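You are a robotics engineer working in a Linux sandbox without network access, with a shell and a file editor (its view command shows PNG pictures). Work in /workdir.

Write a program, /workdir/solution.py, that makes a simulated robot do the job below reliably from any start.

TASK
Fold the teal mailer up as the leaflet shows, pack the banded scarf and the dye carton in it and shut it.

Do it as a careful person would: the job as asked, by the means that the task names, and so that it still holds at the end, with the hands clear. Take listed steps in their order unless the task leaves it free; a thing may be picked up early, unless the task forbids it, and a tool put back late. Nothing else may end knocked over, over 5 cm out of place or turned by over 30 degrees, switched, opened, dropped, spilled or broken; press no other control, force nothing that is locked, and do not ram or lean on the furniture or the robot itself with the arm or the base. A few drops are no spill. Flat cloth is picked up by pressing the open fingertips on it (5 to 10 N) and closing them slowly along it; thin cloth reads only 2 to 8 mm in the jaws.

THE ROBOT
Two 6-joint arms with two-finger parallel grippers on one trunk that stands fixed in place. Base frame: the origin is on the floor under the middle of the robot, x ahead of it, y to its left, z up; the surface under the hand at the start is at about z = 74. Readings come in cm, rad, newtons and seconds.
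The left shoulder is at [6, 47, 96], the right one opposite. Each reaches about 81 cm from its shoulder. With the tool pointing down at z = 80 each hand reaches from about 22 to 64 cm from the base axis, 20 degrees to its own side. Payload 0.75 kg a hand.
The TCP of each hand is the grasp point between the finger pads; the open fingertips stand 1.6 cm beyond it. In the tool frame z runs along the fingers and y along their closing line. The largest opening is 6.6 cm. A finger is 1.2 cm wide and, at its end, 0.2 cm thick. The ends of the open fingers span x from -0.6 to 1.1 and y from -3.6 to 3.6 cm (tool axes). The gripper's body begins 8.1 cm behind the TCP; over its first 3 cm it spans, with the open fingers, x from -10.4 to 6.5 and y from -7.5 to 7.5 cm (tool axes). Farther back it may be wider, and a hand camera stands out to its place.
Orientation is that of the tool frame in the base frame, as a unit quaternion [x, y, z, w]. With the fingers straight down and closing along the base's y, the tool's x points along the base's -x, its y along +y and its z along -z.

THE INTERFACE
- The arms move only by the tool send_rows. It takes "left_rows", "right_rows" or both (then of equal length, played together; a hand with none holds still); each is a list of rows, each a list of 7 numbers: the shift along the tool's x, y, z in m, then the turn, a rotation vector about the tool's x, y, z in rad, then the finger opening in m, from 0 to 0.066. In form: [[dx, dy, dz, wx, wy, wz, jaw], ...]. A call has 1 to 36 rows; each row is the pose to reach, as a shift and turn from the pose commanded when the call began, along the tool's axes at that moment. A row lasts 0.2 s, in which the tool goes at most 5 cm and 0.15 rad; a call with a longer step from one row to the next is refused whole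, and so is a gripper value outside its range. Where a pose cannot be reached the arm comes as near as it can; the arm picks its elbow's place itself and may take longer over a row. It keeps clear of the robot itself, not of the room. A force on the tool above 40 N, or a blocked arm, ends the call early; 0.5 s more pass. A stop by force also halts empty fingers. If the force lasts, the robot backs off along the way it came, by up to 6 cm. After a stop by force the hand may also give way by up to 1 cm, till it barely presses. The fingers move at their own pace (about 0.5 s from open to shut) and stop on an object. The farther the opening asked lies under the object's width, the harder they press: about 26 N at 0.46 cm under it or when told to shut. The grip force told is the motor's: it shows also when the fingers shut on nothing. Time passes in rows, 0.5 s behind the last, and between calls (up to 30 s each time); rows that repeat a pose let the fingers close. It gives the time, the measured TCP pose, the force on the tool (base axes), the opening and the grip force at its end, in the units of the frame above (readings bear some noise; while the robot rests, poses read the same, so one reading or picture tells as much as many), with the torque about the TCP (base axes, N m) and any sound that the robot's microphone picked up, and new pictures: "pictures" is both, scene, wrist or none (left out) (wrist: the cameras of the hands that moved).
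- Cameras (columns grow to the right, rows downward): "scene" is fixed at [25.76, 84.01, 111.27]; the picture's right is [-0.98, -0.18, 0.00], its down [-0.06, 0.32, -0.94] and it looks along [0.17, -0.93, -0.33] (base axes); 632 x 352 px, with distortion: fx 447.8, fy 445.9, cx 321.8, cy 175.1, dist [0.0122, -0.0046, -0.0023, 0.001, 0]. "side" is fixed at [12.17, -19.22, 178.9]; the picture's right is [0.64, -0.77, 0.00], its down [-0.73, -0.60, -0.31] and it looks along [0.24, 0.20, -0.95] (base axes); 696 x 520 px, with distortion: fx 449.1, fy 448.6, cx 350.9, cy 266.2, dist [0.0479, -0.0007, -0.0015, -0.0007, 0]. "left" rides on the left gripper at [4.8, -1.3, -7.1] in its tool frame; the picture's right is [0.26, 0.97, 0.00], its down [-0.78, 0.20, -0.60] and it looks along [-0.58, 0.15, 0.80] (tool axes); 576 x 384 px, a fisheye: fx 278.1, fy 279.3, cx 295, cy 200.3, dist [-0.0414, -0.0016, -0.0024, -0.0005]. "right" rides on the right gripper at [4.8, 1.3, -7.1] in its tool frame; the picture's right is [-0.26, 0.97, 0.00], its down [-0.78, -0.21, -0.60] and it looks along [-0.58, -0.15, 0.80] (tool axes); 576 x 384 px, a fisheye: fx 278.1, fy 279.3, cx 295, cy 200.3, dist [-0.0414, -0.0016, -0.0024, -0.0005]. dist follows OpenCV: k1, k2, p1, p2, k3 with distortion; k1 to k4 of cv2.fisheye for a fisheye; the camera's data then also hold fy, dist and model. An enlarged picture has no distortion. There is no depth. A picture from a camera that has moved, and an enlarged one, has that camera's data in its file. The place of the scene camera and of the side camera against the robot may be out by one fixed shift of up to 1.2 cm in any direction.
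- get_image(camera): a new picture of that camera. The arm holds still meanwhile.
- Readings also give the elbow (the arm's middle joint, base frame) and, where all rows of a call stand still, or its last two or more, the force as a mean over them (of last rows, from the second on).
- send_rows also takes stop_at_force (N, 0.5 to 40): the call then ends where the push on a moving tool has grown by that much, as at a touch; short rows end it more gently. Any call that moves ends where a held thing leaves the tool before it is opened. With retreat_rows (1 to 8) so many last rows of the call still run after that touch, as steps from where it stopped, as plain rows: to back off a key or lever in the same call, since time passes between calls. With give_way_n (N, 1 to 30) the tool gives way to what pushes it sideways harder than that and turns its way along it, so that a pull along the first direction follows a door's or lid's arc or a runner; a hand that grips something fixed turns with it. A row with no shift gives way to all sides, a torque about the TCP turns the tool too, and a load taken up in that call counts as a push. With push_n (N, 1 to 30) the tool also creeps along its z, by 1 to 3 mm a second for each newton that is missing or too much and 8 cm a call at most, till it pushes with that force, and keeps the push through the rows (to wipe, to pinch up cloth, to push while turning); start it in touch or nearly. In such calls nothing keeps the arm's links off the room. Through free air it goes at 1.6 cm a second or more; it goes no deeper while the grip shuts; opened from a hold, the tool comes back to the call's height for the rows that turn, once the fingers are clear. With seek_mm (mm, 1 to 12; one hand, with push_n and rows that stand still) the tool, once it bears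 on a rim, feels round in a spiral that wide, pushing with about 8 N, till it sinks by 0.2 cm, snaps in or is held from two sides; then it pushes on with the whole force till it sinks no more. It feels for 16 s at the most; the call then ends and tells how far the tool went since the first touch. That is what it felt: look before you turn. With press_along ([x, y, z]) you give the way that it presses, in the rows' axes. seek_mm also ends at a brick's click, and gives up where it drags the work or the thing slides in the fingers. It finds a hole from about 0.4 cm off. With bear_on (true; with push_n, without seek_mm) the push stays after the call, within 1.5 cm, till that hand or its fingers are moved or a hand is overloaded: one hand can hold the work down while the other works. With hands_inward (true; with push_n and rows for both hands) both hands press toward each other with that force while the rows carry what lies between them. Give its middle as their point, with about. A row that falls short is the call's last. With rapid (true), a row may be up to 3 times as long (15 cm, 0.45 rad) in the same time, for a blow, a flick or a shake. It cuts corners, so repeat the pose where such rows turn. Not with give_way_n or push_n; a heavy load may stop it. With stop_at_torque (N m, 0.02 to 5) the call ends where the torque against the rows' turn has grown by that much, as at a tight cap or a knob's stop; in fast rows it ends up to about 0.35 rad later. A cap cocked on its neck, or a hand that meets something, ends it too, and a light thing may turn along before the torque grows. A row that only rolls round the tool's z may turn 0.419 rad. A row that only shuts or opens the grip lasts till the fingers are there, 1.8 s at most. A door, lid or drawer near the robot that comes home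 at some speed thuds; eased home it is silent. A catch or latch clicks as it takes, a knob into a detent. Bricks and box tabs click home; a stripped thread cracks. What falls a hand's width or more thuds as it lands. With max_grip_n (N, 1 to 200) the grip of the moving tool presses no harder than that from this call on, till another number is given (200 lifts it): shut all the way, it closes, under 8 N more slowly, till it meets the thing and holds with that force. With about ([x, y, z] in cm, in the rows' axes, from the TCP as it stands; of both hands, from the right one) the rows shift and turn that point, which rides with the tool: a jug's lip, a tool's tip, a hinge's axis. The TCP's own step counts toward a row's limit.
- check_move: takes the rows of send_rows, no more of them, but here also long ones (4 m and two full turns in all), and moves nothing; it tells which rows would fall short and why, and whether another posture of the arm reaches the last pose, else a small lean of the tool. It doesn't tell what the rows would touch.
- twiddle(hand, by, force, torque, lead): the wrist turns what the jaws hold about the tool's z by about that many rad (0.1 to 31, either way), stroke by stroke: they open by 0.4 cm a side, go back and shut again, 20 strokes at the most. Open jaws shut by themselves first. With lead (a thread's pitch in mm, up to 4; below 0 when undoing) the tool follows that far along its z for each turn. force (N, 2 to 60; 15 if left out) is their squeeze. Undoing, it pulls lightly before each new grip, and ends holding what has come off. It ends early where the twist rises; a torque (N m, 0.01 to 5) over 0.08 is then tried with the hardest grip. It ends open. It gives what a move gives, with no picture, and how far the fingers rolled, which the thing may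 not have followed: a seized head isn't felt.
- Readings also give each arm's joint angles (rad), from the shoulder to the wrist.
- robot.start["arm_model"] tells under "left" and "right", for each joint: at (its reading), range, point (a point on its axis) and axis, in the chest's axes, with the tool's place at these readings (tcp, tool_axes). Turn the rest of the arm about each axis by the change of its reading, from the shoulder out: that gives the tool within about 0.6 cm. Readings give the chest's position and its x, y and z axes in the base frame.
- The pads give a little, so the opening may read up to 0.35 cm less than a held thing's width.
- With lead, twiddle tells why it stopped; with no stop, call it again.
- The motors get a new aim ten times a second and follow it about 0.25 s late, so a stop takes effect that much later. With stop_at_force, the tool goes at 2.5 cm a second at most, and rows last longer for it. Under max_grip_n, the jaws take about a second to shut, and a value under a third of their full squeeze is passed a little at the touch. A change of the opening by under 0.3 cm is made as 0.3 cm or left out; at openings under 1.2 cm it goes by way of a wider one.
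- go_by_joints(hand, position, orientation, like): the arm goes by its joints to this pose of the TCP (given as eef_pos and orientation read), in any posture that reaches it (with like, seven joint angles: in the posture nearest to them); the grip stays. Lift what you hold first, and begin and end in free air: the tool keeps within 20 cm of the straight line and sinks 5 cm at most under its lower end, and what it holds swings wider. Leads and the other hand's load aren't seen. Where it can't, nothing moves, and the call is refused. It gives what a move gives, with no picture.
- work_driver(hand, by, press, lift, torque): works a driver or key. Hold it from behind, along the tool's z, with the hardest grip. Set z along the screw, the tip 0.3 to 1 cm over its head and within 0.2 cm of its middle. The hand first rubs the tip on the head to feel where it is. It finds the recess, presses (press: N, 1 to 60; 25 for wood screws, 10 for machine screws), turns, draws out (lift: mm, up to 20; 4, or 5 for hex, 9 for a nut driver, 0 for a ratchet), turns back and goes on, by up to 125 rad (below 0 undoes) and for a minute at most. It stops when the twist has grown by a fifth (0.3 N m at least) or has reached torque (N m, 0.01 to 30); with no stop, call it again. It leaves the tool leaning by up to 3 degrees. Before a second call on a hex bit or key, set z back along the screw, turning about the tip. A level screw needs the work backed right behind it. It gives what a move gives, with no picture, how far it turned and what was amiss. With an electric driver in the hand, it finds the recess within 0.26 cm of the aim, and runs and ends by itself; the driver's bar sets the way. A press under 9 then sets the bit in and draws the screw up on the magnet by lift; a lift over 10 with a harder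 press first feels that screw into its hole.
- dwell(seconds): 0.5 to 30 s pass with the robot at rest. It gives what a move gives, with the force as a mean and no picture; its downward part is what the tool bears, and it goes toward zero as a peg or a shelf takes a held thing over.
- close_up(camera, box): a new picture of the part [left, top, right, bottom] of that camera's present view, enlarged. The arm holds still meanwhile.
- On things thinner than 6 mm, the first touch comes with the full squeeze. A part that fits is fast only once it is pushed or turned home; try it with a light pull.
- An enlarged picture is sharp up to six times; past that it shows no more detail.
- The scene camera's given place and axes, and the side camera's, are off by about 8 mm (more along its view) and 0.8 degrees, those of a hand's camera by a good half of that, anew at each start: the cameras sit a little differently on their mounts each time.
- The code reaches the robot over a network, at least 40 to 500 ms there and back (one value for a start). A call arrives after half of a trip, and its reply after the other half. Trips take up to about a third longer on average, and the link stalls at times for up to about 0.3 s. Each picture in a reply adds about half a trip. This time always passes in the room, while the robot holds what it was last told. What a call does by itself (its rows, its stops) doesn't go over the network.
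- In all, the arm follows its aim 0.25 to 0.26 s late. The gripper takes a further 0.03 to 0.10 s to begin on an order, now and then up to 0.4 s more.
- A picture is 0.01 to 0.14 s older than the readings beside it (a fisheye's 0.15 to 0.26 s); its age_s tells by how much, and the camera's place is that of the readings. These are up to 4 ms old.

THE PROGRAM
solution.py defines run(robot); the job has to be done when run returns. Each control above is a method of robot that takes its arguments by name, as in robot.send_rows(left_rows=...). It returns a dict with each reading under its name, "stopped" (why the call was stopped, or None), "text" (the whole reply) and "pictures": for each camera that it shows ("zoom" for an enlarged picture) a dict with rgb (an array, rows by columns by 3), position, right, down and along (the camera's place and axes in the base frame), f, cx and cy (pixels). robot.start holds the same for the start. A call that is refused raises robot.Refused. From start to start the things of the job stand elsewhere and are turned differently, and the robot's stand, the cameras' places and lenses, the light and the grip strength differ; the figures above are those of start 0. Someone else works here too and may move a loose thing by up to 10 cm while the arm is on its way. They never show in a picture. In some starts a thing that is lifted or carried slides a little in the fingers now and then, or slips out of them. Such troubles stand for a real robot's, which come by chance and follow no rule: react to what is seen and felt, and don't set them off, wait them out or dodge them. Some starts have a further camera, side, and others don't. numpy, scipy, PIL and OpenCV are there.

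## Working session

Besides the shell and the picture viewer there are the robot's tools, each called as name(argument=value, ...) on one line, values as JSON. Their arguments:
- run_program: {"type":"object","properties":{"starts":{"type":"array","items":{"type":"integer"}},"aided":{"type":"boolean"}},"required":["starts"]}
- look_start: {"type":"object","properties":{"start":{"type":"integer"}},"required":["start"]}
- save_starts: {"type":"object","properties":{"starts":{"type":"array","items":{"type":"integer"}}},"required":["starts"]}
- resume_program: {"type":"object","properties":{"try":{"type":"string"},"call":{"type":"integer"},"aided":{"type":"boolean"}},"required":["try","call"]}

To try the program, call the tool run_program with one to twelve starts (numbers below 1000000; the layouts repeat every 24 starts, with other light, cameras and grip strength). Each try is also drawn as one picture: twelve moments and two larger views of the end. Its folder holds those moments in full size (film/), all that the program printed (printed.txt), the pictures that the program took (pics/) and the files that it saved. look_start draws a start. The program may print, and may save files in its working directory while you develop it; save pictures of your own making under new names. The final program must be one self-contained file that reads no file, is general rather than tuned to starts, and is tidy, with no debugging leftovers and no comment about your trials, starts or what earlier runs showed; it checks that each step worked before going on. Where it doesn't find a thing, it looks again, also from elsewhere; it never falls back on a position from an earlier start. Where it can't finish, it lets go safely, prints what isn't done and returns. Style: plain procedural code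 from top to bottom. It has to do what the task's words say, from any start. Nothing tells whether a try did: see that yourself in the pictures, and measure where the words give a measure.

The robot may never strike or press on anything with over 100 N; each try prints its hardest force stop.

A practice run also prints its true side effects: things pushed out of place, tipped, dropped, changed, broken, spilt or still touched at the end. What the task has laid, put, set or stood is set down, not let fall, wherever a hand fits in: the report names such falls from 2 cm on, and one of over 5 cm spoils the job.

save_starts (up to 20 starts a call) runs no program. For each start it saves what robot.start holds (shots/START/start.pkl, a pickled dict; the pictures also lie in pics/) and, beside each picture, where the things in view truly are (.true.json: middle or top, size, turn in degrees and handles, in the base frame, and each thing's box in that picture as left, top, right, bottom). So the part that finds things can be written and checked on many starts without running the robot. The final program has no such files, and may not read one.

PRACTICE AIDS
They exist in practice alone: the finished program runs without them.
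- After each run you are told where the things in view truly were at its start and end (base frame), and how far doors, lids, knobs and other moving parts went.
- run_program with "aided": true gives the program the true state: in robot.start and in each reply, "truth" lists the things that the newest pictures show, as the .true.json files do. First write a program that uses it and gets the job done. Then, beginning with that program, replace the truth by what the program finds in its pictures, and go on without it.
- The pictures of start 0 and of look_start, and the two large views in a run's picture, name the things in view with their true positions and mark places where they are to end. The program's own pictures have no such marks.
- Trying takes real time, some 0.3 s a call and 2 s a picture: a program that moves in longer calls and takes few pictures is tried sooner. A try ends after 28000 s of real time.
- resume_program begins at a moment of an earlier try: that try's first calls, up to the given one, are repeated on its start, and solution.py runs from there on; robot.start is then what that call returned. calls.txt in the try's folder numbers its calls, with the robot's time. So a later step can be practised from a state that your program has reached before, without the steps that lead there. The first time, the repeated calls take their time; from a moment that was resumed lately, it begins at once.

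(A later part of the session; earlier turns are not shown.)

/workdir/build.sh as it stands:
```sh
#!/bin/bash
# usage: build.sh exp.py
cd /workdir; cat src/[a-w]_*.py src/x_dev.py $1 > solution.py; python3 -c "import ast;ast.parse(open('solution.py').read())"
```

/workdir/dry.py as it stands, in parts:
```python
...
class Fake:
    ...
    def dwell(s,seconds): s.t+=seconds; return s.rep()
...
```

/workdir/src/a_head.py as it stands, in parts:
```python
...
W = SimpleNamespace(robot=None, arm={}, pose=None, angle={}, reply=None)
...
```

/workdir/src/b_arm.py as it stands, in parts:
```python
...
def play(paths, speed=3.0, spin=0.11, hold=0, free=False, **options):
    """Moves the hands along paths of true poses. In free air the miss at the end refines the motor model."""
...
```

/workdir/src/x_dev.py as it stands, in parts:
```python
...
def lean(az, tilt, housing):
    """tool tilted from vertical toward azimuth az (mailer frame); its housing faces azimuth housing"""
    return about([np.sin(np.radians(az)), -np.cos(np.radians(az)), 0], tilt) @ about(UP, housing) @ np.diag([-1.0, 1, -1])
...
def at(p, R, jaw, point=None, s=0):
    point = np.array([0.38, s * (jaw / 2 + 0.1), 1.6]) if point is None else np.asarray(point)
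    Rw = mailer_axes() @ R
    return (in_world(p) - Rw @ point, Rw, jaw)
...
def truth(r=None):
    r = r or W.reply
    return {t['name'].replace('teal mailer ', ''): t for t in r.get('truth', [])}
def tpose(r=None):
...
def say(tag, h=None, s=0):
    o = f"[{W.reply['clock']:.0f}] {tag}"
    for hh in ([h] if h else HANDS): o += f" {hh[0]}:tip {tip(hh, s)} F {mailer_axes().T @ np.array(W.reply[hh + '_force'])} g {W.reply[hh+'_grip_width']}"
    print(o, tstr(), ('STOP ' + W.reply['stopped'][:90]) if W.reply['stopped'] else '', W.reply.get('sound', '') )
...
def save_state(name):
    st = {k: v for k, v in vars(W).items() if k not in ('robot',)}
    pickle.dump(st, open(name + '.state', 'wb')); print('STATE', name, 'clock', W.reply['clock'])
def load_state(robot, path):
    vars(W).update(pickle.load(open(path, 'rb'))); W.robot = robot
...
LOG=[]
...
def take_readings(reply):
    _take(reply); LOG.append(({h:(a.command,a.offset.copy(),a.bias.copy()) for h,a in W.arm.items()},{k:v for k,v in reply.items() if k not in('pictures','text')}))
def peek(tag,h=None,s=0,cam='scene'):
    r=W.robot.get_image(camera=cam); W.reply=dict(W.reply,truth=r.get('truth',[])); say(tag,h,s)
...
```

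resume_program(try="011_start7", call=38, aided=true)

```text
start 7: the program ran to its end; ended at 140 s after 31 calls; force stops 0; side effects: none; picture: runs/013_start7/film.png
truly, at the start (base frame, cm): teal mailer middle [35.8, 9.8, 74.1], turned -86.0 degrees; banded scarf middle [40.0, -25.9, 75.8], turned 88.0 degrees; teal mailer inside top [36.2, 9.9, 74.3], turned -86.0 degrees; dye carton middle [49.9, -26.9, 75.8], turned 79.0 degrees; teal mailer left outer wall middle [34.9, 22.3, 74.1], turned to -0.0 degrees (shut 90.0, open 0.0); teal mailer left back ear middle [43.6, 21.9, 74.1], turned to 0.0 degrees (shut 90.0, open 0.0); teal mailer back wall middle [44.6, 10.5, 74.1], turned to -0.0 degrees (shut 90.0, open 0.0); teal mailer left wall top middle [34.6, 25.8, 74.1], turned to 0.0 degrees (shut 90.0, open 0.0); teal mailer left front ear middle [26.3, 20.6, 74.1], turned to -0.0 degrees (shut 90.0, open 0.0); teal mailer front wall middle [27.1, 9.2, 74.1], turned to 0.0 degrees (shut 90.0, open 0.0); teal mailer left inner wall middle [34.4, 29.2, 74.1], turned to 0.0 degrees (shut 90.0, open 0.0); teal mailer left lid wing middle [52.5, 21.6, 74.1], turned to 0.0 degrees (shut 90.0, open 0.0); teal mailer lid middle [53.2, 11.1, 74.1], turned to -0.0 degrees (shut 90.0, open 0.0); goods board middle [45.0, -26.4, 74.4], turned 84.0 degrees; teal mailer right back ear middle [45.3, -1.0, 74.1], turned to 0.0 degrees (shut 90.0, open 0.0); teal mailer right outer wall middle [36.7, -2.6, 74.1], turned to -0.0 degrees (shut 90.0, open 0.0)
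truly, at the end (base frame, cm): teal mailer middle [36.7, 6.2, 74.2], turned -83.0 degrees; banded scarf middle [40.0, -25.9, 75.8], turned 88.0 degrees; teal mailer inside top [37.1, 6.2, 74.3], turned -83.0 degrees; dye carton middle [49.9, -26.9, 75.8], turned 79.0 degrees; teal mailer left front ear middle [26.8, 16.5, 74.8], turned to 14.0 degrees (shut 90.0, open 0.0); teal mailer left outer wall middle [35.3, 18.6, 74.2], turned to 0.0 degrees (shut 90.0, open 0.0); teal mailer left wall top middle [34.9, 22.0, 74.2], turned to -0.0 degrees (shut 90.0, open 0.0); teal mailer front wall middle [28.0, 5.1, 74.2], turned to 0.0 degrees (shut 90.0, open 0.0); teal mailer left inner wall middle [34.5, 25.4, 74.2], turned to -0.0 degrees (shut 90.0, open 0.0); teal mailer right outer wall middle [38.2, -6.3, 74.2], turned to 0.1 degrees (shut 90.0, open 0.0); teal mailer right wall top middle [38.6, -9.7, 74.2], turned to 0.0 degrees (shut 90.0, open 0.0); teal mailer left back ear middle [44.0, 18.6, 74.5], turned to 7.3 degrees (shut 90.0, open 0.0); teal mailer right inner wall middle [39.0, -13.1, 74.2], turned to 0.0 degrees (shut 90.0, open 0.0); teal mailer right front ear middle [29.5, -6.3, 74.2], turned to 0.0 degrees (shut 90.0, open 0.0); teal mailer right back ear middle [46.7, -4.3, 74.2], turned to 0.1 degrees (shut 90.0, open 0.0); teal mailer back wall middle [45.5, 7.2, 74.1], turned to -0.0 degrees (shut 90.0, open 0.0)
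truly, parts that move: teal mailer left outer wall turns from 90 (shut) to 0 (open) degrees: -0 at the start, -0 to 0.1 on the way, 0 at the end; teal mailer left back ear turns from 90 (shut) to 0 (open) degrees: 0 at the start, 0 to 7.3 on the way, 7.3 at the end; teal mailer back wall turns from 90 (shut) to 0 (open) degrees: -0 at the start, -0 to -0 on the way, -0 at the end; teal mailer left wall top turns from 90 (shut) to 0 (open) degrees: 0 at the start, 0 to 0 on the way, -0 at the end; teal mailer left front ear turns from 90 (shut) to 0 (open) degrees: -0 at the start, -0 to 19.7 on the way, 14 at the end; teal mailer front wall turns from 90 (shut) to 0 (open) degrees: 0 at the start, 0 to 0 on the way, 0 at the end; teal mailer left inner wall turns from 90 (shut) to 0 (open) degrees: 0 at the start, 0 to 0 on the way, -0 at the end; teal mailer left lid wing turns from 90 (shut) to 0 (open) degrees: 0 at the start, 0 to 0 on the way, 0 at the end
[81] before l:tip [-16.04  -8.28   0.63] F [-2.71 -4.01  7.5 ] g 0.0 lbe=7 lfe=18 | M [0.  0.  0.2] yaw -0 tilt 0  
[82] under l:tip [-13.52  -8.35   0.5 ] F [-3.81 -4.03  5.7 ] g 0.0 lbe=7 lfe=18 | M [ 0.1  -0.01  0.2 ] yaw -0 tilt 0  
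[84] at 30 l:tip [-12.64  -8.26   2.28] F [  2.69   5.11 -11.  ] g 0.0 lbe=7 lfe=20 | M [0.9  0.03 0.2 ] yaw 3 tilt 0  
[85] rel 30 l:tip [-13.27  -7.88   0.77] F [-2.02 -4.5   7.1 ] g 0.0 lbe=7 lfe=6 | M [0.  0.  0.1] yaw 1 tilt 0  
[88] at 60 l:tip [-11.17  -8.42   3.77] F [-2.58 -1.42 -8.3 ] g 0.0 lbe=7 lfe=14 | M [-0.01 -0.1   0.1 ] yaw 1 tilt 0  
[90] rel 60 l:tip [-13.09  -8.22   0.85] F [-4.02 -3.47  7.7 ] g 0.0 lbe=7 lfe=6 | M [0.  0.  0.2] yaw 1 tilt 0  
[92] at 90 l:tip [-8.99 -8.22  4.37] F [-3.78 -2.29 -1.8 ] g 0.0 lbe=7 lfe=14 | M [0.  0.  0.2] yaw 1 tilt 0  
[94] rel 90 l:tip [-12.62  -8.26   2.24] F [2.56 1.21 3.9 ] g 0.0 lbe=7 lfe=14 | M [0.  0.  0.2] yaw 0 tilt 0  
[97] at 110 l:tip [-7.68 -8.48  3.71] F [-6.25 -4.29  4.7 ] g 0.0 lbe=7 lfe=14 | M [0.  0.  0.2] yaw 0 tilt 0  
[99] rel 110 l:tip [-11.7   -8.29   3.1 ] F [2.36 2.04 4.9 ] g 0.0 lbe=7 lfe=14 | M [0.  0.  0.2] yaw 0 tilt 0  
[102] at 130 l:tip [-6.33 -8.49  3.24] F [-6.65 -4.24  4.8 ] g 0.0 lbe=7 lfe=14 | M [0.  0.  0.2] yaw 0 tilt 0  
[104] rel 130 l:tip [-10.46  -8.17   4.07] F [ 4.66  2.77 -4.3 ] g 0.0 lbe=7 lfe=14 | M [0.  0.  0.2] yaw 0 tilt 0  
[106] at 150 l:tip [-5.32 -8.25  2.23] F [-5.1  -2.21  6.3 ] g 0.0 lbe=7 lfe=14 | M [0.  0.  0.2] yaw 0 tilt 0  
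[109] rel 150 l:tip [-8.97 -8.25  4.3 ] F [ 6.16  4.4  -8.4 ] g 0.0 lbe=7 lfe=14 | M [0.  0.  0.2] yaw 0 tilt 0  
[109] +30 l:tip [-8.97 -8.25  4.3 ] F [ 6.16  4.4  -8.4 ] g 0.0 lbe=7 lfe=14 | M [0.  0.  0.2] yaw 0 tilt 0  
STATE end clock 108.6
```

```bash
cd /workdir && cat > exp/e5.py <<'E'
def run(robot):
  try:
    load_state(robot,'/workdir/runs/011_start7/pinched.state'); take_readings(robot.start)
    h='left'; Y=-8.3
    def look(tag): 
        peek(tag,h,0,'left')
        if 'teal mailer' in truth(): W.pose[:]=tpose()
    def arc(a,r): return (-9-r*np.cos(np.radians(a)),Y,0.15+r*np.sin(np.radians(a)))
    L=lean(0,50,90); R=lean(150,20,170)
    play({h:[at((-16.5,Y,6),L,0.0)],'right':[at((7,-2,3),R,0.0)]},free=True,max_grip_n=200)
    play({h:[at((-16,Y,0.7),L,0.0)],'right':[at((7,-2,1),R,0.0)]},free=True,speed=1.5); say('above','right')
    play({'right':[at((7,-2,-0.1),R,0.0)]},speed=0.4); say('held','right'); look('before')
    play({h:[at((-13.5,Y,0.6),L,0.0)]},speed=1); look('under')
    a0=10
    for top in (30,60,90,110,130,150):
        play({h:[at(arc(a,3.8),L,0.0) for a in range(a0,top+1,10)]},speed=1.5); look(f'at {top}')
        a0=max(10,top-50)
        play({h:[at(arc(a,3.8),L,0.0) for a in range(top,a0-1,-10)]},speed=2); look(f'rel {top}')
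    robot.dwell(seconds=30); look('+30')
    save_state('end')
  finally: pickle.dump((robot.start,LOG),open('log.pkl','wb'))
E
./build.sh exp/e5.py
```

```text
(no output)
```

resume_program(try="011_start7", call=38, aided=true)

```text
start 7: the program ran to its end; ended at 142 s after 32 calls; force stops 0; side effects: order box is still touched; order box left front ear is still touched; picture: runs/014_start7/film.png
truly, at the start (base frame, cm): teal mailer middle [35.8, 9.8, 74.1], turned -86.0 degrees; banded scarf middle [40.0, -25.9, 75.8], turned 88.0 degrees; teal mailer inside top [36.2, 9.9, 74.3], turned -86.0 degrees; dye carton middle [49.9, -26.9, 75.8], turned 79.0 degrees; teal mailer left outer wall middle [34.9, 22.3, 74.1], turned to -0.0 degrees (shut 90.0, open 0.0); teal mailer left back ear middle [43.6, 21.9, 74.1], turned to 0.0 degrees (shut 90.0, open 0.0); teal mailer back wall middle [44.6, 10.5, 74.1], turned to -0.0 degrees (shut 90.0, open 0.0); teal mailer left wall top middle [34.6, 25.8, 74.1], turned to 0.0 degrees (shut 90.0, open 0.0); teal mailer left front ear middle [26.3, 20.6, 74.1], turned to -0.0 degrees (shut 90.0, open 0.0); teal mailer front wall middle [27.1, 9.2, 74.1], turned to 0.0 degrees (shut 90.0, open 0.0); teal mailer left inner wall middle [34.4, 29.2, 74.1], turned to 0.0 degrees (shut 90.0, open 0.0); teal mailer left lid wing middle [52.5, 21.6, 74.1], turned to 0.0 degrees (shut 90.0, open 0.0); teal mailer lid middle [53.2, 11.1, 74.1], turned to -0.0 degrees (shut 90.0, open 0.0); goods board middle [45.0, -26.4, 74.4], turned 84.0 degrees; teal mailer right back ear middle [45.3, -1.0, 74.1], turned to 0.0 degrees (shut 90.0, open 0.0); teal mailer right outer wall middle [36.7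, -2.6, 74.1], turned to -0.0 degrees (shut 90.0, open 0.0)
truly, at the end (base frame, cm): teal mailer middle [36.9, 7.5, 74.1], turned -84.0 degrees; banded scarf middle [40.0, -25.9, 75.8], turned 88.0 degrees; teal mailer inside top [37.3, 7.6, 74.3], turned -84.0 degrees; dye carton middle [49.9, -26.9, 75.8], turned 79.0 degrees; teal mailer left front ear middle [27.5, 15.3, 76.6], turned to 97.3 degrees (shut 90.0, open 0.0); teal mailer right outer wall middle [38.2, -4.9, 74.2], turned to 0.1 degrees (shut 90.0, open 0.0); teal mailer right front ear middle [29.5, -4.8, 74.2], turned to 0.1 degrees (shut 90.0, open 0.0); teal mailer right wall top middle [38.5, -8.4, 74.2], turned to -0.0 degrees (shut 90.0, open 0.0); teal mailer front wall middle [28.2, 6.7, 74.2], turned to 0.0 degrees (shut 90.0, open 0.0); teal mailer left outer wall middle [35.7, 20.0, 74.2], turned to -0.0 degrees (shut 90.0, open 0.0); teal mailer left wall top middle [35.4, 23.4, 74.2], turned to -0.0 degrees (shut 90.0, open 0.0); teal mailer right back ear middle [46.7, -3.0, 74.2], turned to 0.1 degrees (shut 90.0, open 0.0); teal mailer right inner wall middle [38.9, -11.8, 74.2], turned to -0.0 degrees (shut 90.0, open 0.0); teal mailer back wall middle [45.7, 8.4, 74.2], turned to 0.0 degrees (shut 90.0, open 0.0); teal mailer left inner wall middle [35.0, 26.9, 74.2], turned to 0.0 degrees (shut 90.0, open 0.0); teal mailer left back ear middle [44.4, 19.8, 74.5], turned to 7.4 degrees (shut 90.0, open 0.0)
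truly, parts that move: teal mailer left outer wall turns from 90 (shut) to 0 (open) degrees: -0 at the start, -0 to -0 on the way, -0 at the end; teal mailer left back ear turns from 90 (shut) to 0 (open) degrees: 0 at the start, 0 to 7.4 on the way, 7.4 at the end; teal mailer back wall turns from 90 (shut) to 0 (open) degrees: -0 at the start, -0 to -0 on the way, 0 at the end; teal mailer left wall top turns from 90 (shut) to 0 (open) degrees: 0 at the start, 0 to 0 on the way, -0 at the end; teal mailer left front ear turns from 90 (shut) to 0 (open) degrees: -0 at the start, -0 to 152.7 on the way, 97.3 at the end; teal mailer front wall turns from 90 (shut) to 0 (open) degrees: 0 at the start, 0 to 1.2 on the way, 0 at the end; teal mailer left inner wall turns from 90 (shut) to 0 (open) degrees: 0 at the start, 0 to 0 on the way, 0 at the end; teal mailer left lid wing turns from 90 (shut) to 0 (open) degrees: 0 at the start, 0 to 0 on the way, 0 at the end
[81] above r:tip [ 6.75 -1.9   1.4 ] F [-3.85  2.19  3.8 ] g 0.0 lbe=7 lfe=18 | M [0.  0.  0.2] yaw -0 tilt 0  
[82] held r:tip [ 6.74 -1.91  0.82] F [ 9.26 -7.52 13.3 ] g 0.0 lbe=7 lfe=18 | M [-0.19  0.11  0.1 ] yaw -0 tilt 0  
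[82] before l:tip [-16.1   -8.07   0.61] F [-2.15 -3.25  6.  ] g 0.0 lbe=7 lfe=18 | M [-0.19  0.11  0.1 ] yaw -0 tilt 0  
[84] under l:tip [-13.7   -8.28   0.51] F [-7.9  -5.02  7.2 ] g 0.0 lbe=7 lfe=18 | M [0.  0.  0.1] yaw -0 tilt 0  
[85] at 30 l:tip [-12.58  -8.48   1.95] F [  1.78   3.68 -11.  ] g 0.0 lbe=7 lfe=39 | M [0.01 0.1  0.1 ] yaw 1 tilt 0  
[87] rel 30 l:tip [-12.93  -8.24   0.75] F [-3.06 -4.94  7.2 ] g 0.0 lbe=7 lfe=28 | M [0.  0.  0.1] yaw -0 tilt 0  
[89] at 60 l:tip [-10.87  -8.3    3.37] F [-3.92 -2.13 -8.9 ] g 0.0 fw=1 lbe=7 lfe=66 | M [0.  0.  0.2] yaw 0 tilt 0  
[91] rel 60 l:tip [-12.7   -8.19   0.76] F [-2.85 -3.33  7.2 ] g 0.0 fw=1 lbe=7 lfe=31 | M [0.  0.  0.1] yaw 0 tilt 0  
[94] at 90 l:tip [-9.02 -8.07  4.06] F [-5.18 -1.48 -2.5 ] g 0.0 fw=1 lbe=7 lfe=95 | M [0.  0.  0.1] yaw 0 tilt 0  
[96] rel 90 l:tip [-11.98  -7.95   2.39] F [2.97 2.63 3.5 ] g 0.0 fw=1 lbe=7 lfe=47 | M [0.  0.  0.1] yaw 0 tilt 0  
[98] at 110 l:tip [-7.78 -8.46  3.4 ] F [-5.76 -4.46  5.5 ] g 0.0 fw=1 lbe=7 lfe=114 | M [-0.1   0.01  0.1 ] yaw 0 tilt 0  
[101] rel 110 l:tip [-11.13  -8.4    3.26] F [2.69 1.85 3.8 ] g 0.0 fw=1 lbe=7 lfe=58 | M [0.  0.  0.1] yaw 0 tilt 0  
[103] at 130 l:tip [-6.71 -8.31  3.03] F [-6.82 -3.96  5.8 ] g 0.0 lbe=7 lfe=131 | M [0.  0.  0.1] yaw 0 tilt 0  
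[105] rel 130 l:tip [-9.67 -8.28  3.96] F [ 5.47  5.7  -8.5 ] g 0.0 lbe=7 lfe=81 | M [0.  0.  0.1] yaw 0 tilt 0  
[108] at 150 l:tip [-5.58 -8.34  2.09] F [-5.66 -3.47  6.2 ] g 0.0 lbe=7 lfe=153 | M [0.  0.  0.1] yaw 0 tilt 0  
[110] rel 150 l:tip [-8.34 -8.25  3.95] F [ 5.44  5.3  -9.2 ] g 0.0 lbe=7 lfe=98 | M [0.  0.  0.1] yaw 0 tilt 0  
[110] +30 l:tip [-8.34 -8.25  3.95] F [ 5.44  5.3  -9.2 ] g 0.0 lbe=7 lfe=97 | M [0.  0.  0.1] yaw 0 tilt 0  
STATE end clock 110.2
```

```bash
cd /workdir && tail -2 runs/014_start7/calls.txt; cat > exp/e6.py <<'E'
def run(robot):
  try:
    load_state(robot,'/workdir/runs/014_start7/end.state'); take_readings(robot.start)
    h='left'; Y=-8.3
    def look(tag): 
        peek(tag,h,0,'left')
    def arc(a,r): return (-9-r*np.cos(np.radians(a)),Y,0.15+r*np.sin(np.radians(a)))
    L=lean(0,50,90)
    def rel(tag,top):
        play({h:[at(arc(a,3.8),L,0.0) for a in range(top,29,-15)]+[at((-15.5,Y,0.7),L,0.0)]},speed=2); look(tag)
    rel('rel 153',100)
    robot.dwell(seconds=20); look('+20')
    play({h:[at((-13,Y,0.7),L,0.0)]+[at(arc(a,3.8),L,0.0) for a in range(15,151,15)]},speed=2); look('at 150')
    robot.dwell(seconds=20); rel('rel 150 after 20 s',150)
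    Y=8.3
    play({h:[at((-16,-8.3,5),L,0.0),at((-16,Y,5),L,0.0),at((-15.5,Y,1.2),L,0.0)]},free=True)
    play({h:[at((-15.2,Y,0.25),L,0.0)]},speed=0.5); look('down')
    for top in (30,60,90,120):
        play({h:[at((-13,Y,0.3),L,0.0)]+[at(arc(a,3.8),L,0.0) for a in range(15,top+1,15)]},speed=1.5); look(f'at {top}')
        play({h:[at(arc(a,3.8),L,0.0) for a in range(top,14,-15)]+[at((-15.5,Y,0.35),L,0.0)]},speed=2); look(f'rel {top}')
    save_state('end')
  finally: pickle.dump((robot.start,LOG),open('log.pkl','wb'))
E
./build.sh exp/e6.py
```

```text
69 141.1 s dwell
70 141.3 s get_image
```

resume_program(try="014_start7", call=70, aided=true)

```text
start 7: the program ran to its end; ended at 216 s after 28 calls; force stops 0; side effects: order box is still touched; picture: runs/015_start7/film.png
truly, at the start (base frame, cm): teal mailer middle [35.8, 9.8, 74.1], turned -86.0 degrees; banded scarf middle [40.0, -25.9, 75.8], turned 88.0 degrees; teal mailer inside top [36.2, 9.9, 74.3], turned -86.0 degrees; dye carton middle [49.9, -26.9, 75.8], turned 79.0 degrees; teal mailer left outer wall middle [34.9, 22.3, 74.1], turned to -0.0 degrees (shut 90.0, open 0.0); teal mailer left back ear middle [43.6, 21.9, 74.1], turned to 0.0 degrees (shut 90.0, open 0.0); teal mailer back wall middle [44.6, 10.5, 74.1], turned to -0.0 degrees (shut 90.0, open 0.0); teal mailer left wall top middle [34.6, 25.8, 74.1], turned to 0.0 degrees (shut 90.0, open 0.0); teal mailer left front ear middle [26.3, 20.6, 74.1], turned to -0.0 degrees (shut 90.0, open 0.0); teal mailer front wall middle [27.1, 9.2, 74.1], turned to 0.0 degrees (shut 90.0, open 0.0); teal mailer left inner wall middle [34.4, 29.2, 74.1], turned to 0.0 degrees (shut 90.0, open 0.0); teal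 mailer left lid wing middle [52.5, 21.6, 74.1], turned to 0.0 degrees (shut 90.0, open 0.0); teal mailer lid middle [53.2, 11.1, 74.1], turned to -0.0 degrees (shut 90.0, open 0.0); goods board middle [45.0, -26.4, 74.4], turned 84.0 degrees; teal mailer right back ear middle [45.3, -1.0, 74.1], turned to 0.0 degrees (shut 90.0, open 0.0); teal mailer right outer wall middle [36.7, -2.6, 74.1], turned to -0.0 degrees (shut 90.0, open 0.0)
truly, at the end (base frame, cm): teal mailer middle [37.3, 7.5, 74.1], turned -86.0 degrees; banded scarf middle [40.0, -25.9, 75.8], turned 88.0 degrees; teal mailer inside top [37.7, 7.5, 74.3], turned -86.0 degrees; dye carton middle [49.9, -26.9, 75.8], turned 79.0 degrees; teal mailer right outer wall middle [38.1, -5.0, 74.2], turned to 0.1 degrees (shut 90.0, open 0.0); teal mailer left wall top middle [36.2, 23.4, 74.2], turned to -0.0 degrees (shut 90.0, open 0.0); teal mailer left back ear middle [45.3, 18.2, 76.3], turned to 61.0 degrees (shut 90.0, open 0.0); teal mailer left inner wall middle [36.0, 26.8, 74.2], turned to 0.0 degrees (shut 90.0, open 0.0); teal mailer right front ear middle [29.4, -4.6, 74.2], turned to 0.1 degrees (shut 90.0, open 0.0); teal mailer left outer wall middle [36.5, 19.9, 74.2], turned to -0.0 degrees (shut 90.0, open 0.0); teal mailer right wall top middle [38.3, -8.5, 74.2], turned to -0.0 degrees (shut 90.0, open 0.0); teal mailer front wall middle [28.5, 6.9, 74.2], turned to 0.0 degrees (shut 90.0, open 0.0); teal mailer right back ear middle [46.7, -3.4, 74.2], turned to 0.1 degrees (shut 90.0, open 0.0); teal mailer left lid wing middle [54.0, 19.1, 74.2], turned to 0.2 degrees (shut 90.0, open 0.0); teal mailer right inner wall middle [38.6, -11.9, 74.2], turned to -0.0 degrees (shut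 90.0, open 0.0); teal mailer back wall middle [46.1, 8.1, 74.2], turned to -0.0 degrees (shut 90.0, open 0.0)
truly, parts that move: teal mailer left outer wall turns from 90 (shut) to 0 (open) degrees: -0 at the start, -0 to -0 on the way, -0 at the end; teal mailer left back ear turns from 90 (shut) to 0 (open) degrees: 0 at the start, 0 to 120.7 on the way, 61 at the end; teal mailer back wall turns from 90 (shut) to 0 (open) degrees: -0 at the start, -0 to -0 on the way, -0 at the end; teal mailer left wall top turns from 90 (shut) to 0 (open) degrees: 0 at the start, 0 to 0 on the way, -0 at the end; teal mailer left front ear turns from 90 (shut) to 0 (open) degrees: -0 at the start, -0 to 154.5 on the way, 92.6 at the end; teal mailer front wall turns from 90 (shut) to 0 (open) degrees: 0 at the start, 0 to 1.2 on the way, 0 at the end; teal mailer left inner wall turns from 90 (shut) to 0 (open) degrees: 0 at the start, 0 to 0 on the way, 0 at the end; teal mailer left lid wing turns from 90 (shut) to 0 (open) degrees: 0 at the start, 0 to 0.2 on the way, 0.2 at the end
[144] rel 153 l:tip [-15.54  -8.34   0.6 ] F [1.94 2.21 3.3 ] g 0.0 lbe=7 lfe=80 | M [0.01 0.1  0.1 ] yaw 0 tilt 0  
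[144] +20 l:tip [-15.54  -8.34   0.6 ] F [1.94 2.21 3.3 ] g 0.0 lbe=7 lfe=80 | M [-0.09  0.11  0.1 ] yaw 0 tilt 0  
[168] at 150 l:tip [-5.8  -8.51  1.77] F [-5.93 -3.91  6.8 ] g 0.0 lbe=7 lfe=153 | M [-0.09  0.11  0.1 ] yaw 0 tilt 0  
[192] rel 150 after 20 s l:tip [-15.51  -8.19   0.61] F [2.83 3.13 3.8 ] g 0.0 lbe=7 lfe=93 | M [-0.09  0.11  0.1 ] yaw 0 tilt 0  
[196] down l:tip [-15.09   8.1    0.14] F [-2.97 -4.42  5.7 ] g 0.0 lbe=7 | M [-0.09  0.11  0.1 ] yaw 0 tilt 0  
[198] at 30 l:tip [-13.33   8.51   1.63] F [-1.71  3.9  -6.4 ] g 0.0 lbe=34 | M [0.02 0.2  0.1 ] yaw -1 tilt 0  
[200] rel 30 l:tip [-15.59   8.32   0.33] F [2.21 1.98 3.5 ] g 0.0 lbe=16 | M [0.03 0.3  0.1 ] yaw -2 tilt 0  
[202] at 60 l:tip [-11.3    8.13   3.07] F [-2.93 -1.11 -6.3 ] g 0.0 lbe=59 | M [0.04 0.4  0.1 ] yaw -2 tilt 0  
[204] rel 60 l:tip [-15.81   8.25   0.22] F [1.23 1.18 4.3 ] g 0.0 lbe=28 | M [0.04 0.4  0.1 ] yaw -2 tilt 0  
[207] at 90 l:tip [-9.43  8.19  3.56] F [-4.92 -4.82 -0.3 ] g 0.0 lbe=88 | M [0.04 0.4  0.1 ] yaw -2 tilt 0  
[209] rel 90 l:tip [-15.64   8.14   0.28] F [3.24 2.18 3.4 ] g 0.0 lbe=44 | M [0.04 0.4  0.1 ] yaw -2 tilt 0  
[212] at 120 l:tip [-7.54  8.13  2.84] F [-5.83 -6.84  5.4 ] g 0.0 lbe=121 | M [0.04 0.4  0.1 ] yaw -2 tilt 0  
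[215] rel 120 l:tip [-15.54   8.17   0.29] F [4.17 2.39 4.4 ] g 0.0 lbe=61 | M [0.04 0.4  0.1 ] yaw -2 tilt 0  
STATE end clock 215.3
```

```bash
cd /workdir; cat map0.py; ls pics | head -50; cat shots/9/pics/000_scene.true.json | python3 -c "
import json,sys
d=json.load(sys.stdin)
for t in d['things']: print(t)" | cut -c1-400 | head -30
```

```text
from lib0 import *
from model import *
ims=[]
for i in range(24):
    s=pickle.load(open(f'shots/{i}/start.pkl','rb')); c=camera(s['pictures']['side'])
    S=3; xs=np.arange(95,5,-1/S); ys=np.arange(55,-55,-1/S); Y,X=np.meshgrid(ys,xs)
    u=project(c,np.stack([X,Y,X*0+74],-1)).astype('f4'); im=cv2.remap(c['rgb'][:,:,::-1].copy(),u[...,0],u[...,1],cv2.INTER_LINEAR)
    for x in (20,40,60,70,80): cv2.line(im,(0,(95-x)*S),(999,(95-x)*S),(0,0,255) if x in(20,60) else (255,0,0))
    cv2.line(im,(55*S,0),(55*S,999),(255,0,0)); cv2.putText(im,str(i),(5,20),0,0.7,(0,255,255),2)
    ims.append(im)
cv2.imwrite('pics/t.png',grid(ims,6))
all_scene.png
all_side.png
an1.png
blank_all.png
grip.png
leaf_all.png
rect0.png
t.png
{'name': 'teal mailer', 'centre': [28.9, 26.4, 74.1], 'size': [18.6, 11.3, 0.3], 'yaw': -90.0, 'tilt': 0, 'foot_top_z': [74.0, 74.3], 'box': [327, 217, 399, 273]}
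{'name': 'banded scarf', 'centre': [42.2, -25.4, 75.8], 'size': [11.4, 5.4, 1.9], 'yaw': -152.0, 'tilt': 0, 'foot_top_z': [74.9, 76.8], 'box': [313, 145, 354, 159]}
{'name': 'teal mailer inside', 'top': [29.3, 26.4, 74.3], 'size': [14.2, 8.6], 'yaw': -90.0}
{'name': 'dye carton', 'centre': [38.1, -16.2, 75.8], 'size': [9.0, 5.2, 1.8], 'yaw': -161.0, 'tilt': 0, 'foot_top_z': [74.9, 76.7], 'box': [326, 156, 362, 169]}
{'name': 'teal mailer back wall', 'centre': [37.7, 26.3, 74.1], 'moves': 'turns', 'axis': [-0.01, -1.0, 0.0], 'pivot': [34.6, 26.3, 74.1], 'now': -0.0, 'shut_open': [90.0, 0.0], 'box': [289, 216, 341, 266]}
{'name': 'teal mailer right inner wall', 'centre': [28.8, 7.0, 74.1], 'handles': [[28.7, 4.6, 74.1]], 'moves': 'turns', 'axis': [-1.0, 0.01, 0.0], 'pivot': [28.8, 10.1, 74.1], 'now': 0.0, 'shut_open': [90.0, 0.0], 'box': [348, 194, 398, 208]}
{'name': 'teal mailer right back ear', 'centre': [37.5, 14.8, 74.1], 'handles': [[37.1, 12.9, 74.1]], 'moves': 'turns', 'axis': [-1.0, 0.01, 0.0], 'pivot': [37.7, 17.3, 74.1], 'now': 0.0, 'shut_open': [90.0, 0.0], 'box': [313, 207, 343, 218]}
{'name': 'teal mailer front wall', 'centre': [20.2, 26.4, 74.1], 'moves': 'turns', 'axis': [0.01, 1.0, 0.0], 'pivot': [23.3, 26.4, 74.1], 'now': 0.0, 'shut_open': [90.0, 0.0], 'box': [398, 223, 440, 277]}
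{'name': 'teal mailer right wall top', 'centre': [28.8, 10.4, 74.1], 'moves': 'turns', 'axis': [-1.0, 0.01, 0.0], 'pivot': [28.8, 10.7, 74.1], 'now': 0.0, 'shut_open': [90.0, 0.0], 'box': [347, 204, 398, 209]}
{'name': 'teal mailer left back ear', 'centre': [37.7, 37.8, 74.1], 'handles': [[37.3, 39.7, 74.1]], 'moves': 'turns', 'axis': [1.0, -0.01, 0.0], 'pivot': [37.9, 35.3, 74.1], 'now': 0.0, 'shut_open': [90.0, 0.0], 'box': [288, 261, 326, 284]}
{'name': 'teal mailer right outer wall', 'centre': [28.8, 13.9, 74.1], 'moves': 'turns', 'axis': [-1.0, 0.01, 0.0], 'pivot': [28.8, 17.0, 74.1], 'now': -0.0, 'shut_open': [90.0, 0.0], 'box': [341, 205, 399, 222]}
{'name': 'teal mailer left outer wall', 'centre': [29.0, 38.9, 74.1], 'moves': 'turns', 'axis': [1.0, -0.01, 0.0], 'pivot': [29.0, 35.7, 74.1], 'now': -0.0, 'shut_open': [90.0, 0.0], 'box': [319, 266, 399, 298]}
{'name': 'teal mailer lid', 'centre': [46.4, 26.2, 74.1], 'moves': 'turns', 'axis': [-0.01, -1.0, 0.0], 'pivot': [40.9, 26.3, 74.1], 'now': -0.0, 'shut_open': [90.0, 0.0], 'box': [228, 213, 310, 259]}
{'name': 'teal mailer left wall top', 'centre': [29.1, 42.4, 74.1], 'moves': 'turns', 'axis': [1.0, -0.01, 0.0], 'pivot': [29.1, 42.0, 74.1], 'now': 0.0, 'shut_open': [90.0, 0.0], 'box': [322, 289, 397, 299]}
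{'name': 'teal mailer right front ear', 'centre': [20.2, 14.9, 74.1], 'handles': [[20.5, 13.0, 74.1]], 'moves': 'turns', 'axis': [-1.0, 0.01, 0.0], 'pivot': [20.0, 17.5, 74.1], 'now': -0.0, 'shut_open': [90.0, 0.0], 'box': [400, 212, 430, 225]}
{'name': 'teal mailer right lid wing', 'centre': [46.3, 15.7, 74.1], 'handles': [[47.4, 13.4, 74.1]], 'moves': 'turns', 'axis': [-1.0, 0.01, 0.0], 'pivot': [46.1, 18.0, 74.1], 'now': 0.0, 'shut_open': [90.0, 0.0], 'box': [262, 204, 310, 217]}
```

```bash
cd /workdir && python3 map0.py
```

```text
(no output)
```

View /workdir/pics/t.png

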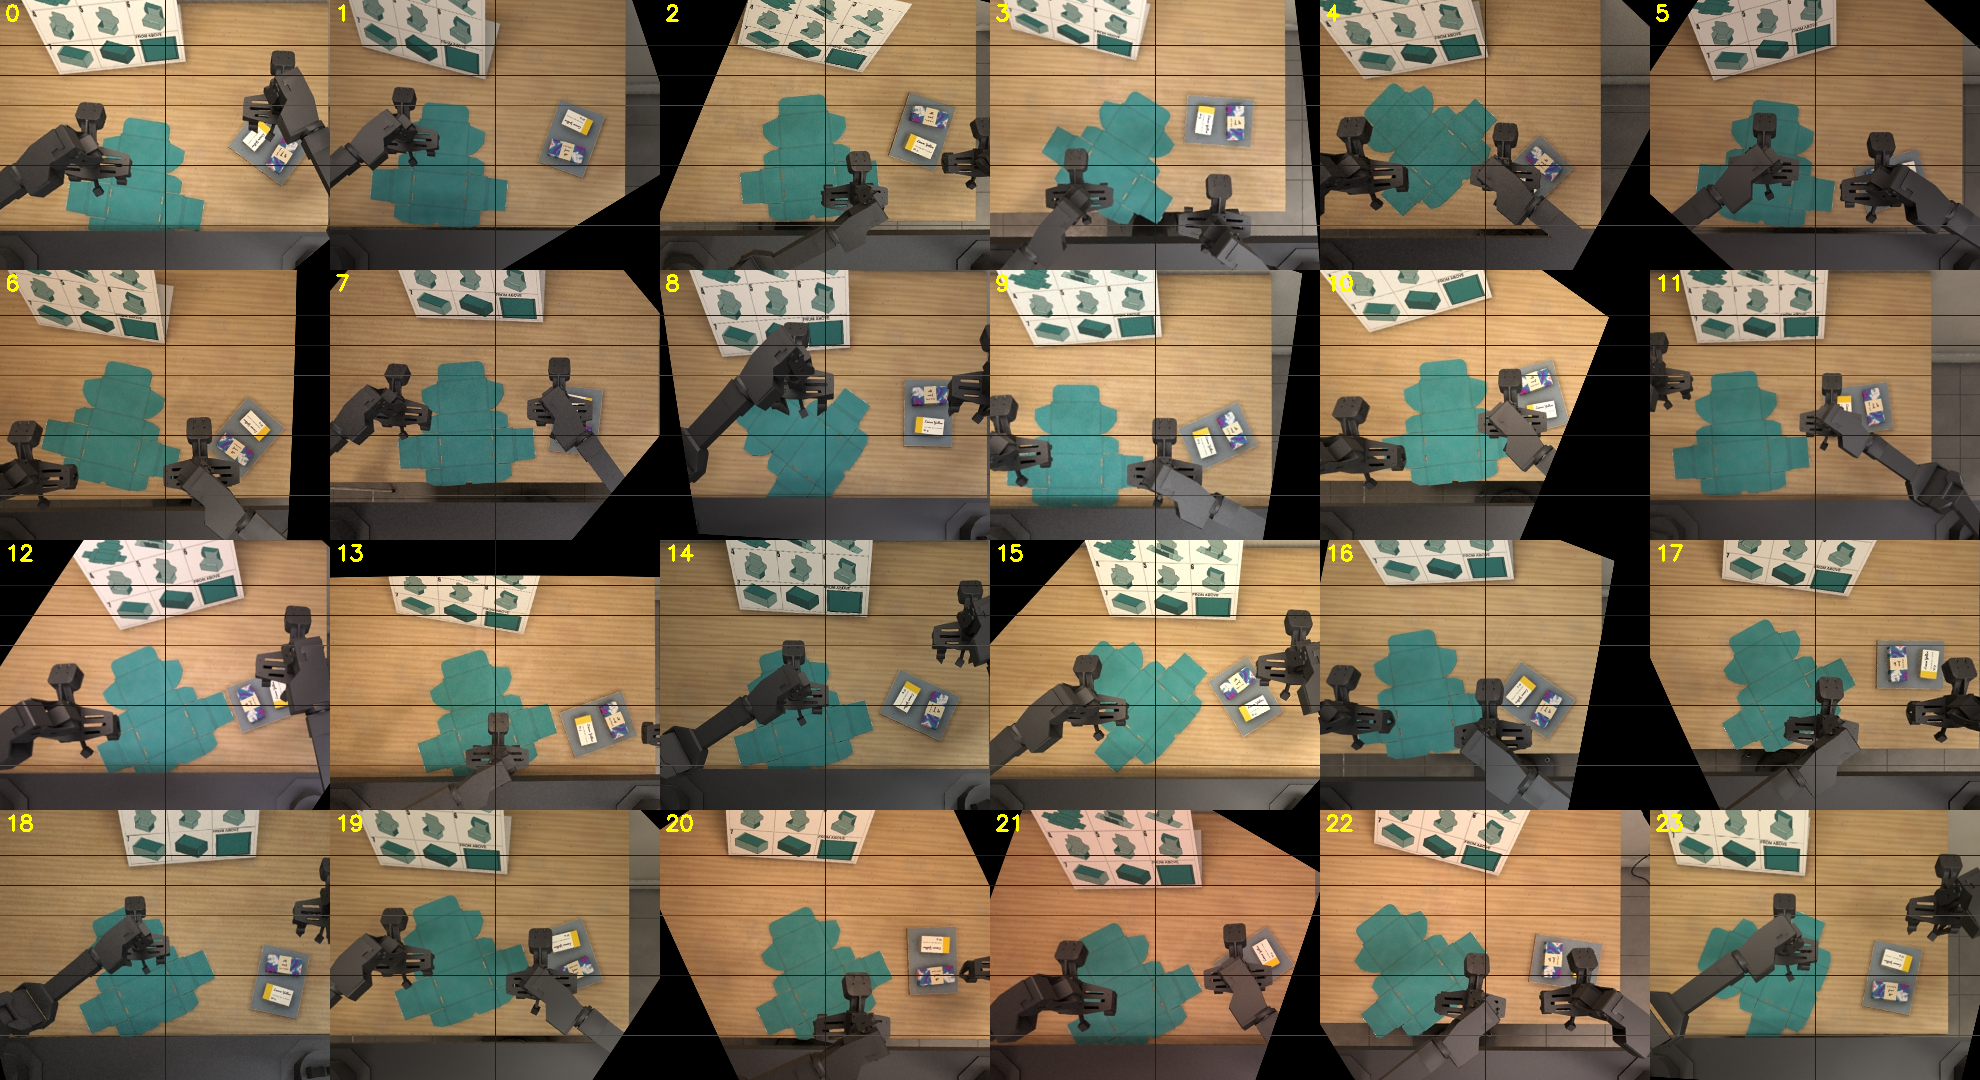

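```bash
cd /workdir && tail -1 runs/015_start7/calls.txt; cat > exp/e7.py <<'E'
def run(robot):
  try:
    load_state(robot,'/workdir/runs/015_start7/end.state'); take_readings(robot.start)
    h='left'; Y=8.3
    def look(tag): 
        peek(tag,h,0,'left')
    def arc(a,r): return (-9-r*np.cos(np.radians(a)),Y,0.15+r*np.sin(np.radians(a)))
    L=lean(0,50,90)
    def go(top):
        play({h:[at((-13,Y,0.6),L,0.0)]+[at(arc(a,3.8),L,0.0) for a in list(range(15,top,15))+[top]]},speed=2)
    def rel(tag,top):
        play({h:[at(arc(a,3.8),L,0.0) for a in range(top,29,-15)]+[at((-15.5,Y,0.7),L,0.0)]},speed=2); look(tag)
    for n,t in ((1,10),(1,30),(3,30)):
        go(120)
        for k in range(n): robot.dwell(seconds=t)
        look('held'); rel(f'after {n*t}',120)
    go(150); L=lean(0,30,90)
    play({h:[at(arc(165,3.8),L,0.0),at(arc(176,3.8),L,0.0)]},speed=0.7); look('flat')
    play({h:[at(arc(150,3.8),L,0.0)]}); L=lean(0,50,90); rel('after flat',150)
    L=lean(0,15,90)
    play({h:[at((-15,Y,8),L,0.0),at((-5,Y,8),L,0.0),at((-5,Y,2.5),L,0.0)]+[at(arc(a,3.8),L,0.0) for a in range(135,29,-15)]},speed=2); look('reverse 30')
    play({h:[at(arc(a,3.8),L,0.0) for a in range(30,136,15)]},speed=2); look('after reverse')
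    save_state('end')
  finally: pickle.dump((robot.start,LOG),open('log.pkl','wb'))
E
./build.sh exp/e7.py
```

```text
98 215.5 s get_image
```

resume_program(try="015_start7", call=98, aided=true)

```text
start 7: the program ran to its end; ended at 384 s after 27 calls; force stops 0; side effects: order box is still touched; picture: runs/016_start7/film.png
truly, at the start (base frame, cm): teal mailer middle [35.8, 9.8, 74.1], turned -86.0 degrees; banded scarf middle [40.0, -25.9, 75.8], turned 88.0 degrees; teal mailer inside top [36.2, 9.9, 74.3], turned -86.0 degrees; dye carton middle [49.9, -26.9, 75.8], turned 79.0 degrees; teal mailer left outer wall middle [34.9, 22.3, 74.1], turned to -0.0 degrees (shut 90.0, open 0.0); teal mailer left back ear middle [43.6, 21.9, 74.1], turned to 0.0 degrees (shut 90.0, open 0.0); teal mailer back wall middle [44.6, 10.5, 74.1], turned to -0.0 degrees (shut 90.0, open 0.0); teal mailer left wall top middle [34.6, 25.8, 74.1], turned to 0.0 degrees (shut 90.0, open 0.0); teal mailer left front ear middle [26.3, 20.6, 74.1], turned to -0.0 degrees (shut 90.0, open 0.0); teal mailer front wall middle [27.1, 9.2, 74.1], turned to 0.0 degrees (shut 90.0, open 0.0); teal mailer left inner wall middle [34.4, 29.2, 74.1], turned to 0.0 degrees (shut 90.0, open 0.0); teal mailer left lid wing middle [52.5, 21.6, 74.1], turned to 0.0 degrees (shut 90.0, open 0.0); teal mailer lid middle [53.2, 11.1, 74.1], turned to -0.0 degrees (shut 90.0, open 0.0); goods board middle [45.0, -26.4, 74.4], turned 84.0 degrees; teal mailer right back ear middle [45.3, -1.0, 74.1], turned to 0.0 degrees (shut 90.0, open 0.0); teal mailer right outer wall middle [36.7, -2.6, 74.1], turned to -0.0 degrees (shut 90.0, open 0.0)
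truly, at the end (base frame, cm): teal mailer middle [37.4, 7.5, 74.1], turned -87.0 degrees; banded scarf middle [40.0, -25.9, 75.8], turned 88.0 degrees; teal mailer inside top [37.8, 7.5, 74.3], turned -87.0 degrees; dye carton middle [49.9, -26.9, 75.8], turned 79.0 degrees; teal mailer left back ear middle [45.5, 18.6, 76.0], turned to 49.0 degrees (shut 90.0, open 0.0); teal mailer right outer wall middle [38.1, -5.0, 74.2], turned to 0.0 degrees (shut 90.0, open 0.0); teal mailer right front ear middle [29.4, -4.5, 74.2], turned to 0.1 degrees (shut 90.0, open 0.0); teal mailer back wall middle [46.2, 8.0, 74.2], turned to -0.0 degrees (shut 90.0, open 0.0); teal mailer right wall top middle [38.3, -8.5, 74.2], turned to -0.0 degrees (shut 90.0, open 0.0); teal mailer left outer wall middle [36.8, 20.0, 74.2], turned to 0.0 degrees (shut 90.0, open 0.0); teal mailer front wall middle [28.7, 7.0, 74.2], turned to 0.0 degrees (shut 90.0, open 0.0); teal mailer left lid wing middle [54.3, 18.9, 74.2], turned to 0.2 degrees (shut 90.0, open 0.0); teal mailer right back ear middle [46.7, -3.5, 74.2], turned to 0.1 degrees (shut 90.0, open 0.0); teal mailer left wall top middle [36.6, 23.5, 74.2], turned to -0.0 degrees (shut 90.0, open 0.0); teal mailer right inner wall middle [38.5, -11.9, 74.2], turned to -0.0 degrees (shut 90.0, open 0.0); teal mailer lid middle [54.8, 8.4, 74.2], turned to 0.0 degrees (shut 90.0, open 0.0)
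truly, parts that move: teal mailer left outer wall turns from 90 (shut) to 0 (open) degrees: -0 at the start, -0 to -0 on the way, 0 at the end; teal mailer left back ear turns from 90 (shut) to 0 (open) degrees: 0 at the start, 0 to 172 on the way, 49 at the end; teal mailer back wall turns from 90 (shut) to 0 (open) degrees: -0 at the start, -0 to -0 on the way, -0 at the end; teal mailer left wall top turns from 90 (shut) to 0 (open) degrees: 0 at the start, 0 to 0 on the way, -0 at the end; teal mailer left front ear turns from 90 (shut) to 0 (open) degrees: -0 at the start, -0 to 154.5 on the way, 92.5 at the end; teal mailer front wall turns from 90 (shut) to 0 (open) degrees: 0 at the start, 0 to 0 on the way, 0 at the end; teal mailer left inner wall turns from 90 (shut) to 0 (open) degrees: 0 at the start, 0 to 0 on the way, 0 at the end; teal mailer left lid wing turns from 90 (shut) to 0 (open) degrees: 0 at the start, 0 to 0.2 on the way, 0.2 at the end
[218] held l:tip [-7.37  8.2   2.94] F [-6.57 -7.17  5.  ] g 0.0 lbe=124 | M [0.04 0.4  0.1 ] yaw -2 tilt 0  
[232] after 10 l:tip [-15.7    8.29   0.58] F [0.19 1.89 2.3 ] g 0.0 lbe=73 | M [0.04 0.4  0.1 ] yaw -2 tilt 0  
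[235] held l:tip [-7.44  8.14  2.85] F [-5.46 -8.18  4.8 ] g 0.0 lbe=124 | M [0.04 0.4  0.1 ] yaw -2 tilt 0  
[268] after 30 l:tip [-15.61   8.31   0.35] F [1.56 1.45 2.6 ] g 0.0 lbe=73 | M [0.04 0.4  0.1 ] yaw -2 tilt 0  
[271] held l:tip [-7.35  8.18  2.95] F [-6.21 -7.61  4.3 ] g 0.0 lbe=127 | M [0.04 0.4  0.1 ] yaw -2 tilt 0  
[366] after 90 l:tip [-15.8    8.3    0.37] F [1.6  1.85 3.2 ] g 0.0 lbe=75 | M [0.04 0.4  0.1 ] yaw -2 tilt 0  
[371] flat l:tip [-5.29  8.32  0.47] F [-12.06  -9.72  13.8 ] g 0.0 lbe=172 | M [0.05 0.5  0.1 ] yaw -3 tilt 0  
[376] after flat l:tip [-15.76   8.11   0.3 ] F [1.21 2.99 3.5 ] g 0.0 lbe=93 | M [0.05 0.5  0.1 ] yaw -3 tilt 0  
[381] reverse 30 l:tip [-12.86   7.99   1.47] F [1.68 2.64 5.4 ] g 0.0 lbe=18 | M [0.05 0.5  0.1 ] yaw -3 tilt 0  
[384] after reverse l:tip [-6.52  8.36  2.47] F [-8.03 -6.71  3.  ] g 0.0 lbe=49 | M [0.05 0.5  0.1 ] yaw -3 tilt 0  
STATE end clock 383.7
```

```bash
cd /workdir; stat -c '%y %n' runs/016*/* runs/016*/pics/* | sort | awk '{print $2,$4}' | tail -32 | cut -c1-70
```

```text
00:00:00.000000000 runs/016_start7/calls.txt
00:00:00.000000000 runs/016_start7/film.png
00:00:00.000000000 runs/016_start7/pics/127_left.json
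00:00:00.000000000 runs/016_start7/pics/127_left.png
00:00:00.000000000 runs/016_start7/pics/131_left.json
00:00:00.000000000 runs/016_start7/pics/131_left.png
00:00:00.000000000 runs/016_start7/pics/133_left.json
00:00:00.000000000 runs/016_start7/pics/133_left.png
00:00:00.000000000 runs/016_start7/pics/137_left.json
00:00:00.000000000 runs/016_start7/pics/137_left.png
00:00:00.000000000 runs/016_start7/pics/139_left.json
00:00:00.000000000 runs/016_start7/pics/139_left.png
00:00:00.000000000 runs/016_start7/pics/147_left.json
00:00:00.000000000 runs/016_start7/pics/147_left.png
00:00:00.000000000 runs/016_start7/pics/149_left.json
00:00:00.000000000 runs/016_start7/pics/149_left.png
00:00:00.000000000 runs/016_start7/pics/152_left.json
00:00:00.000000000 runs/016_start7/pics/152_left.png
00:00:00.000000000 runs/016_start7/pics/155_left.json
00:00:00.000000000 runs/016_start7/pics/155_left.png
00:00:00.000000000 runs/016_start7/pics/157_left.json
00:00:00.000000000 runs/016_start7/pics/157_left.png
00:00:00.000000000 runs/016_start7/pics/160_left.json
00:00:00.000000000 runs/016_start7/pics/160_left.png
02:54:29.162548788 runs/016_start7/solution.py
03:01:33.316760726 runs/016_start7/pics
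03:01:33.329308757 runs/016_start7/end.state
03:01:33.329308757 runs/016_start7/printed.txt
03:01:33.330962987 runs/016_start7/log.pkl
03:02:26.877311317 runs/016_start7/film
```

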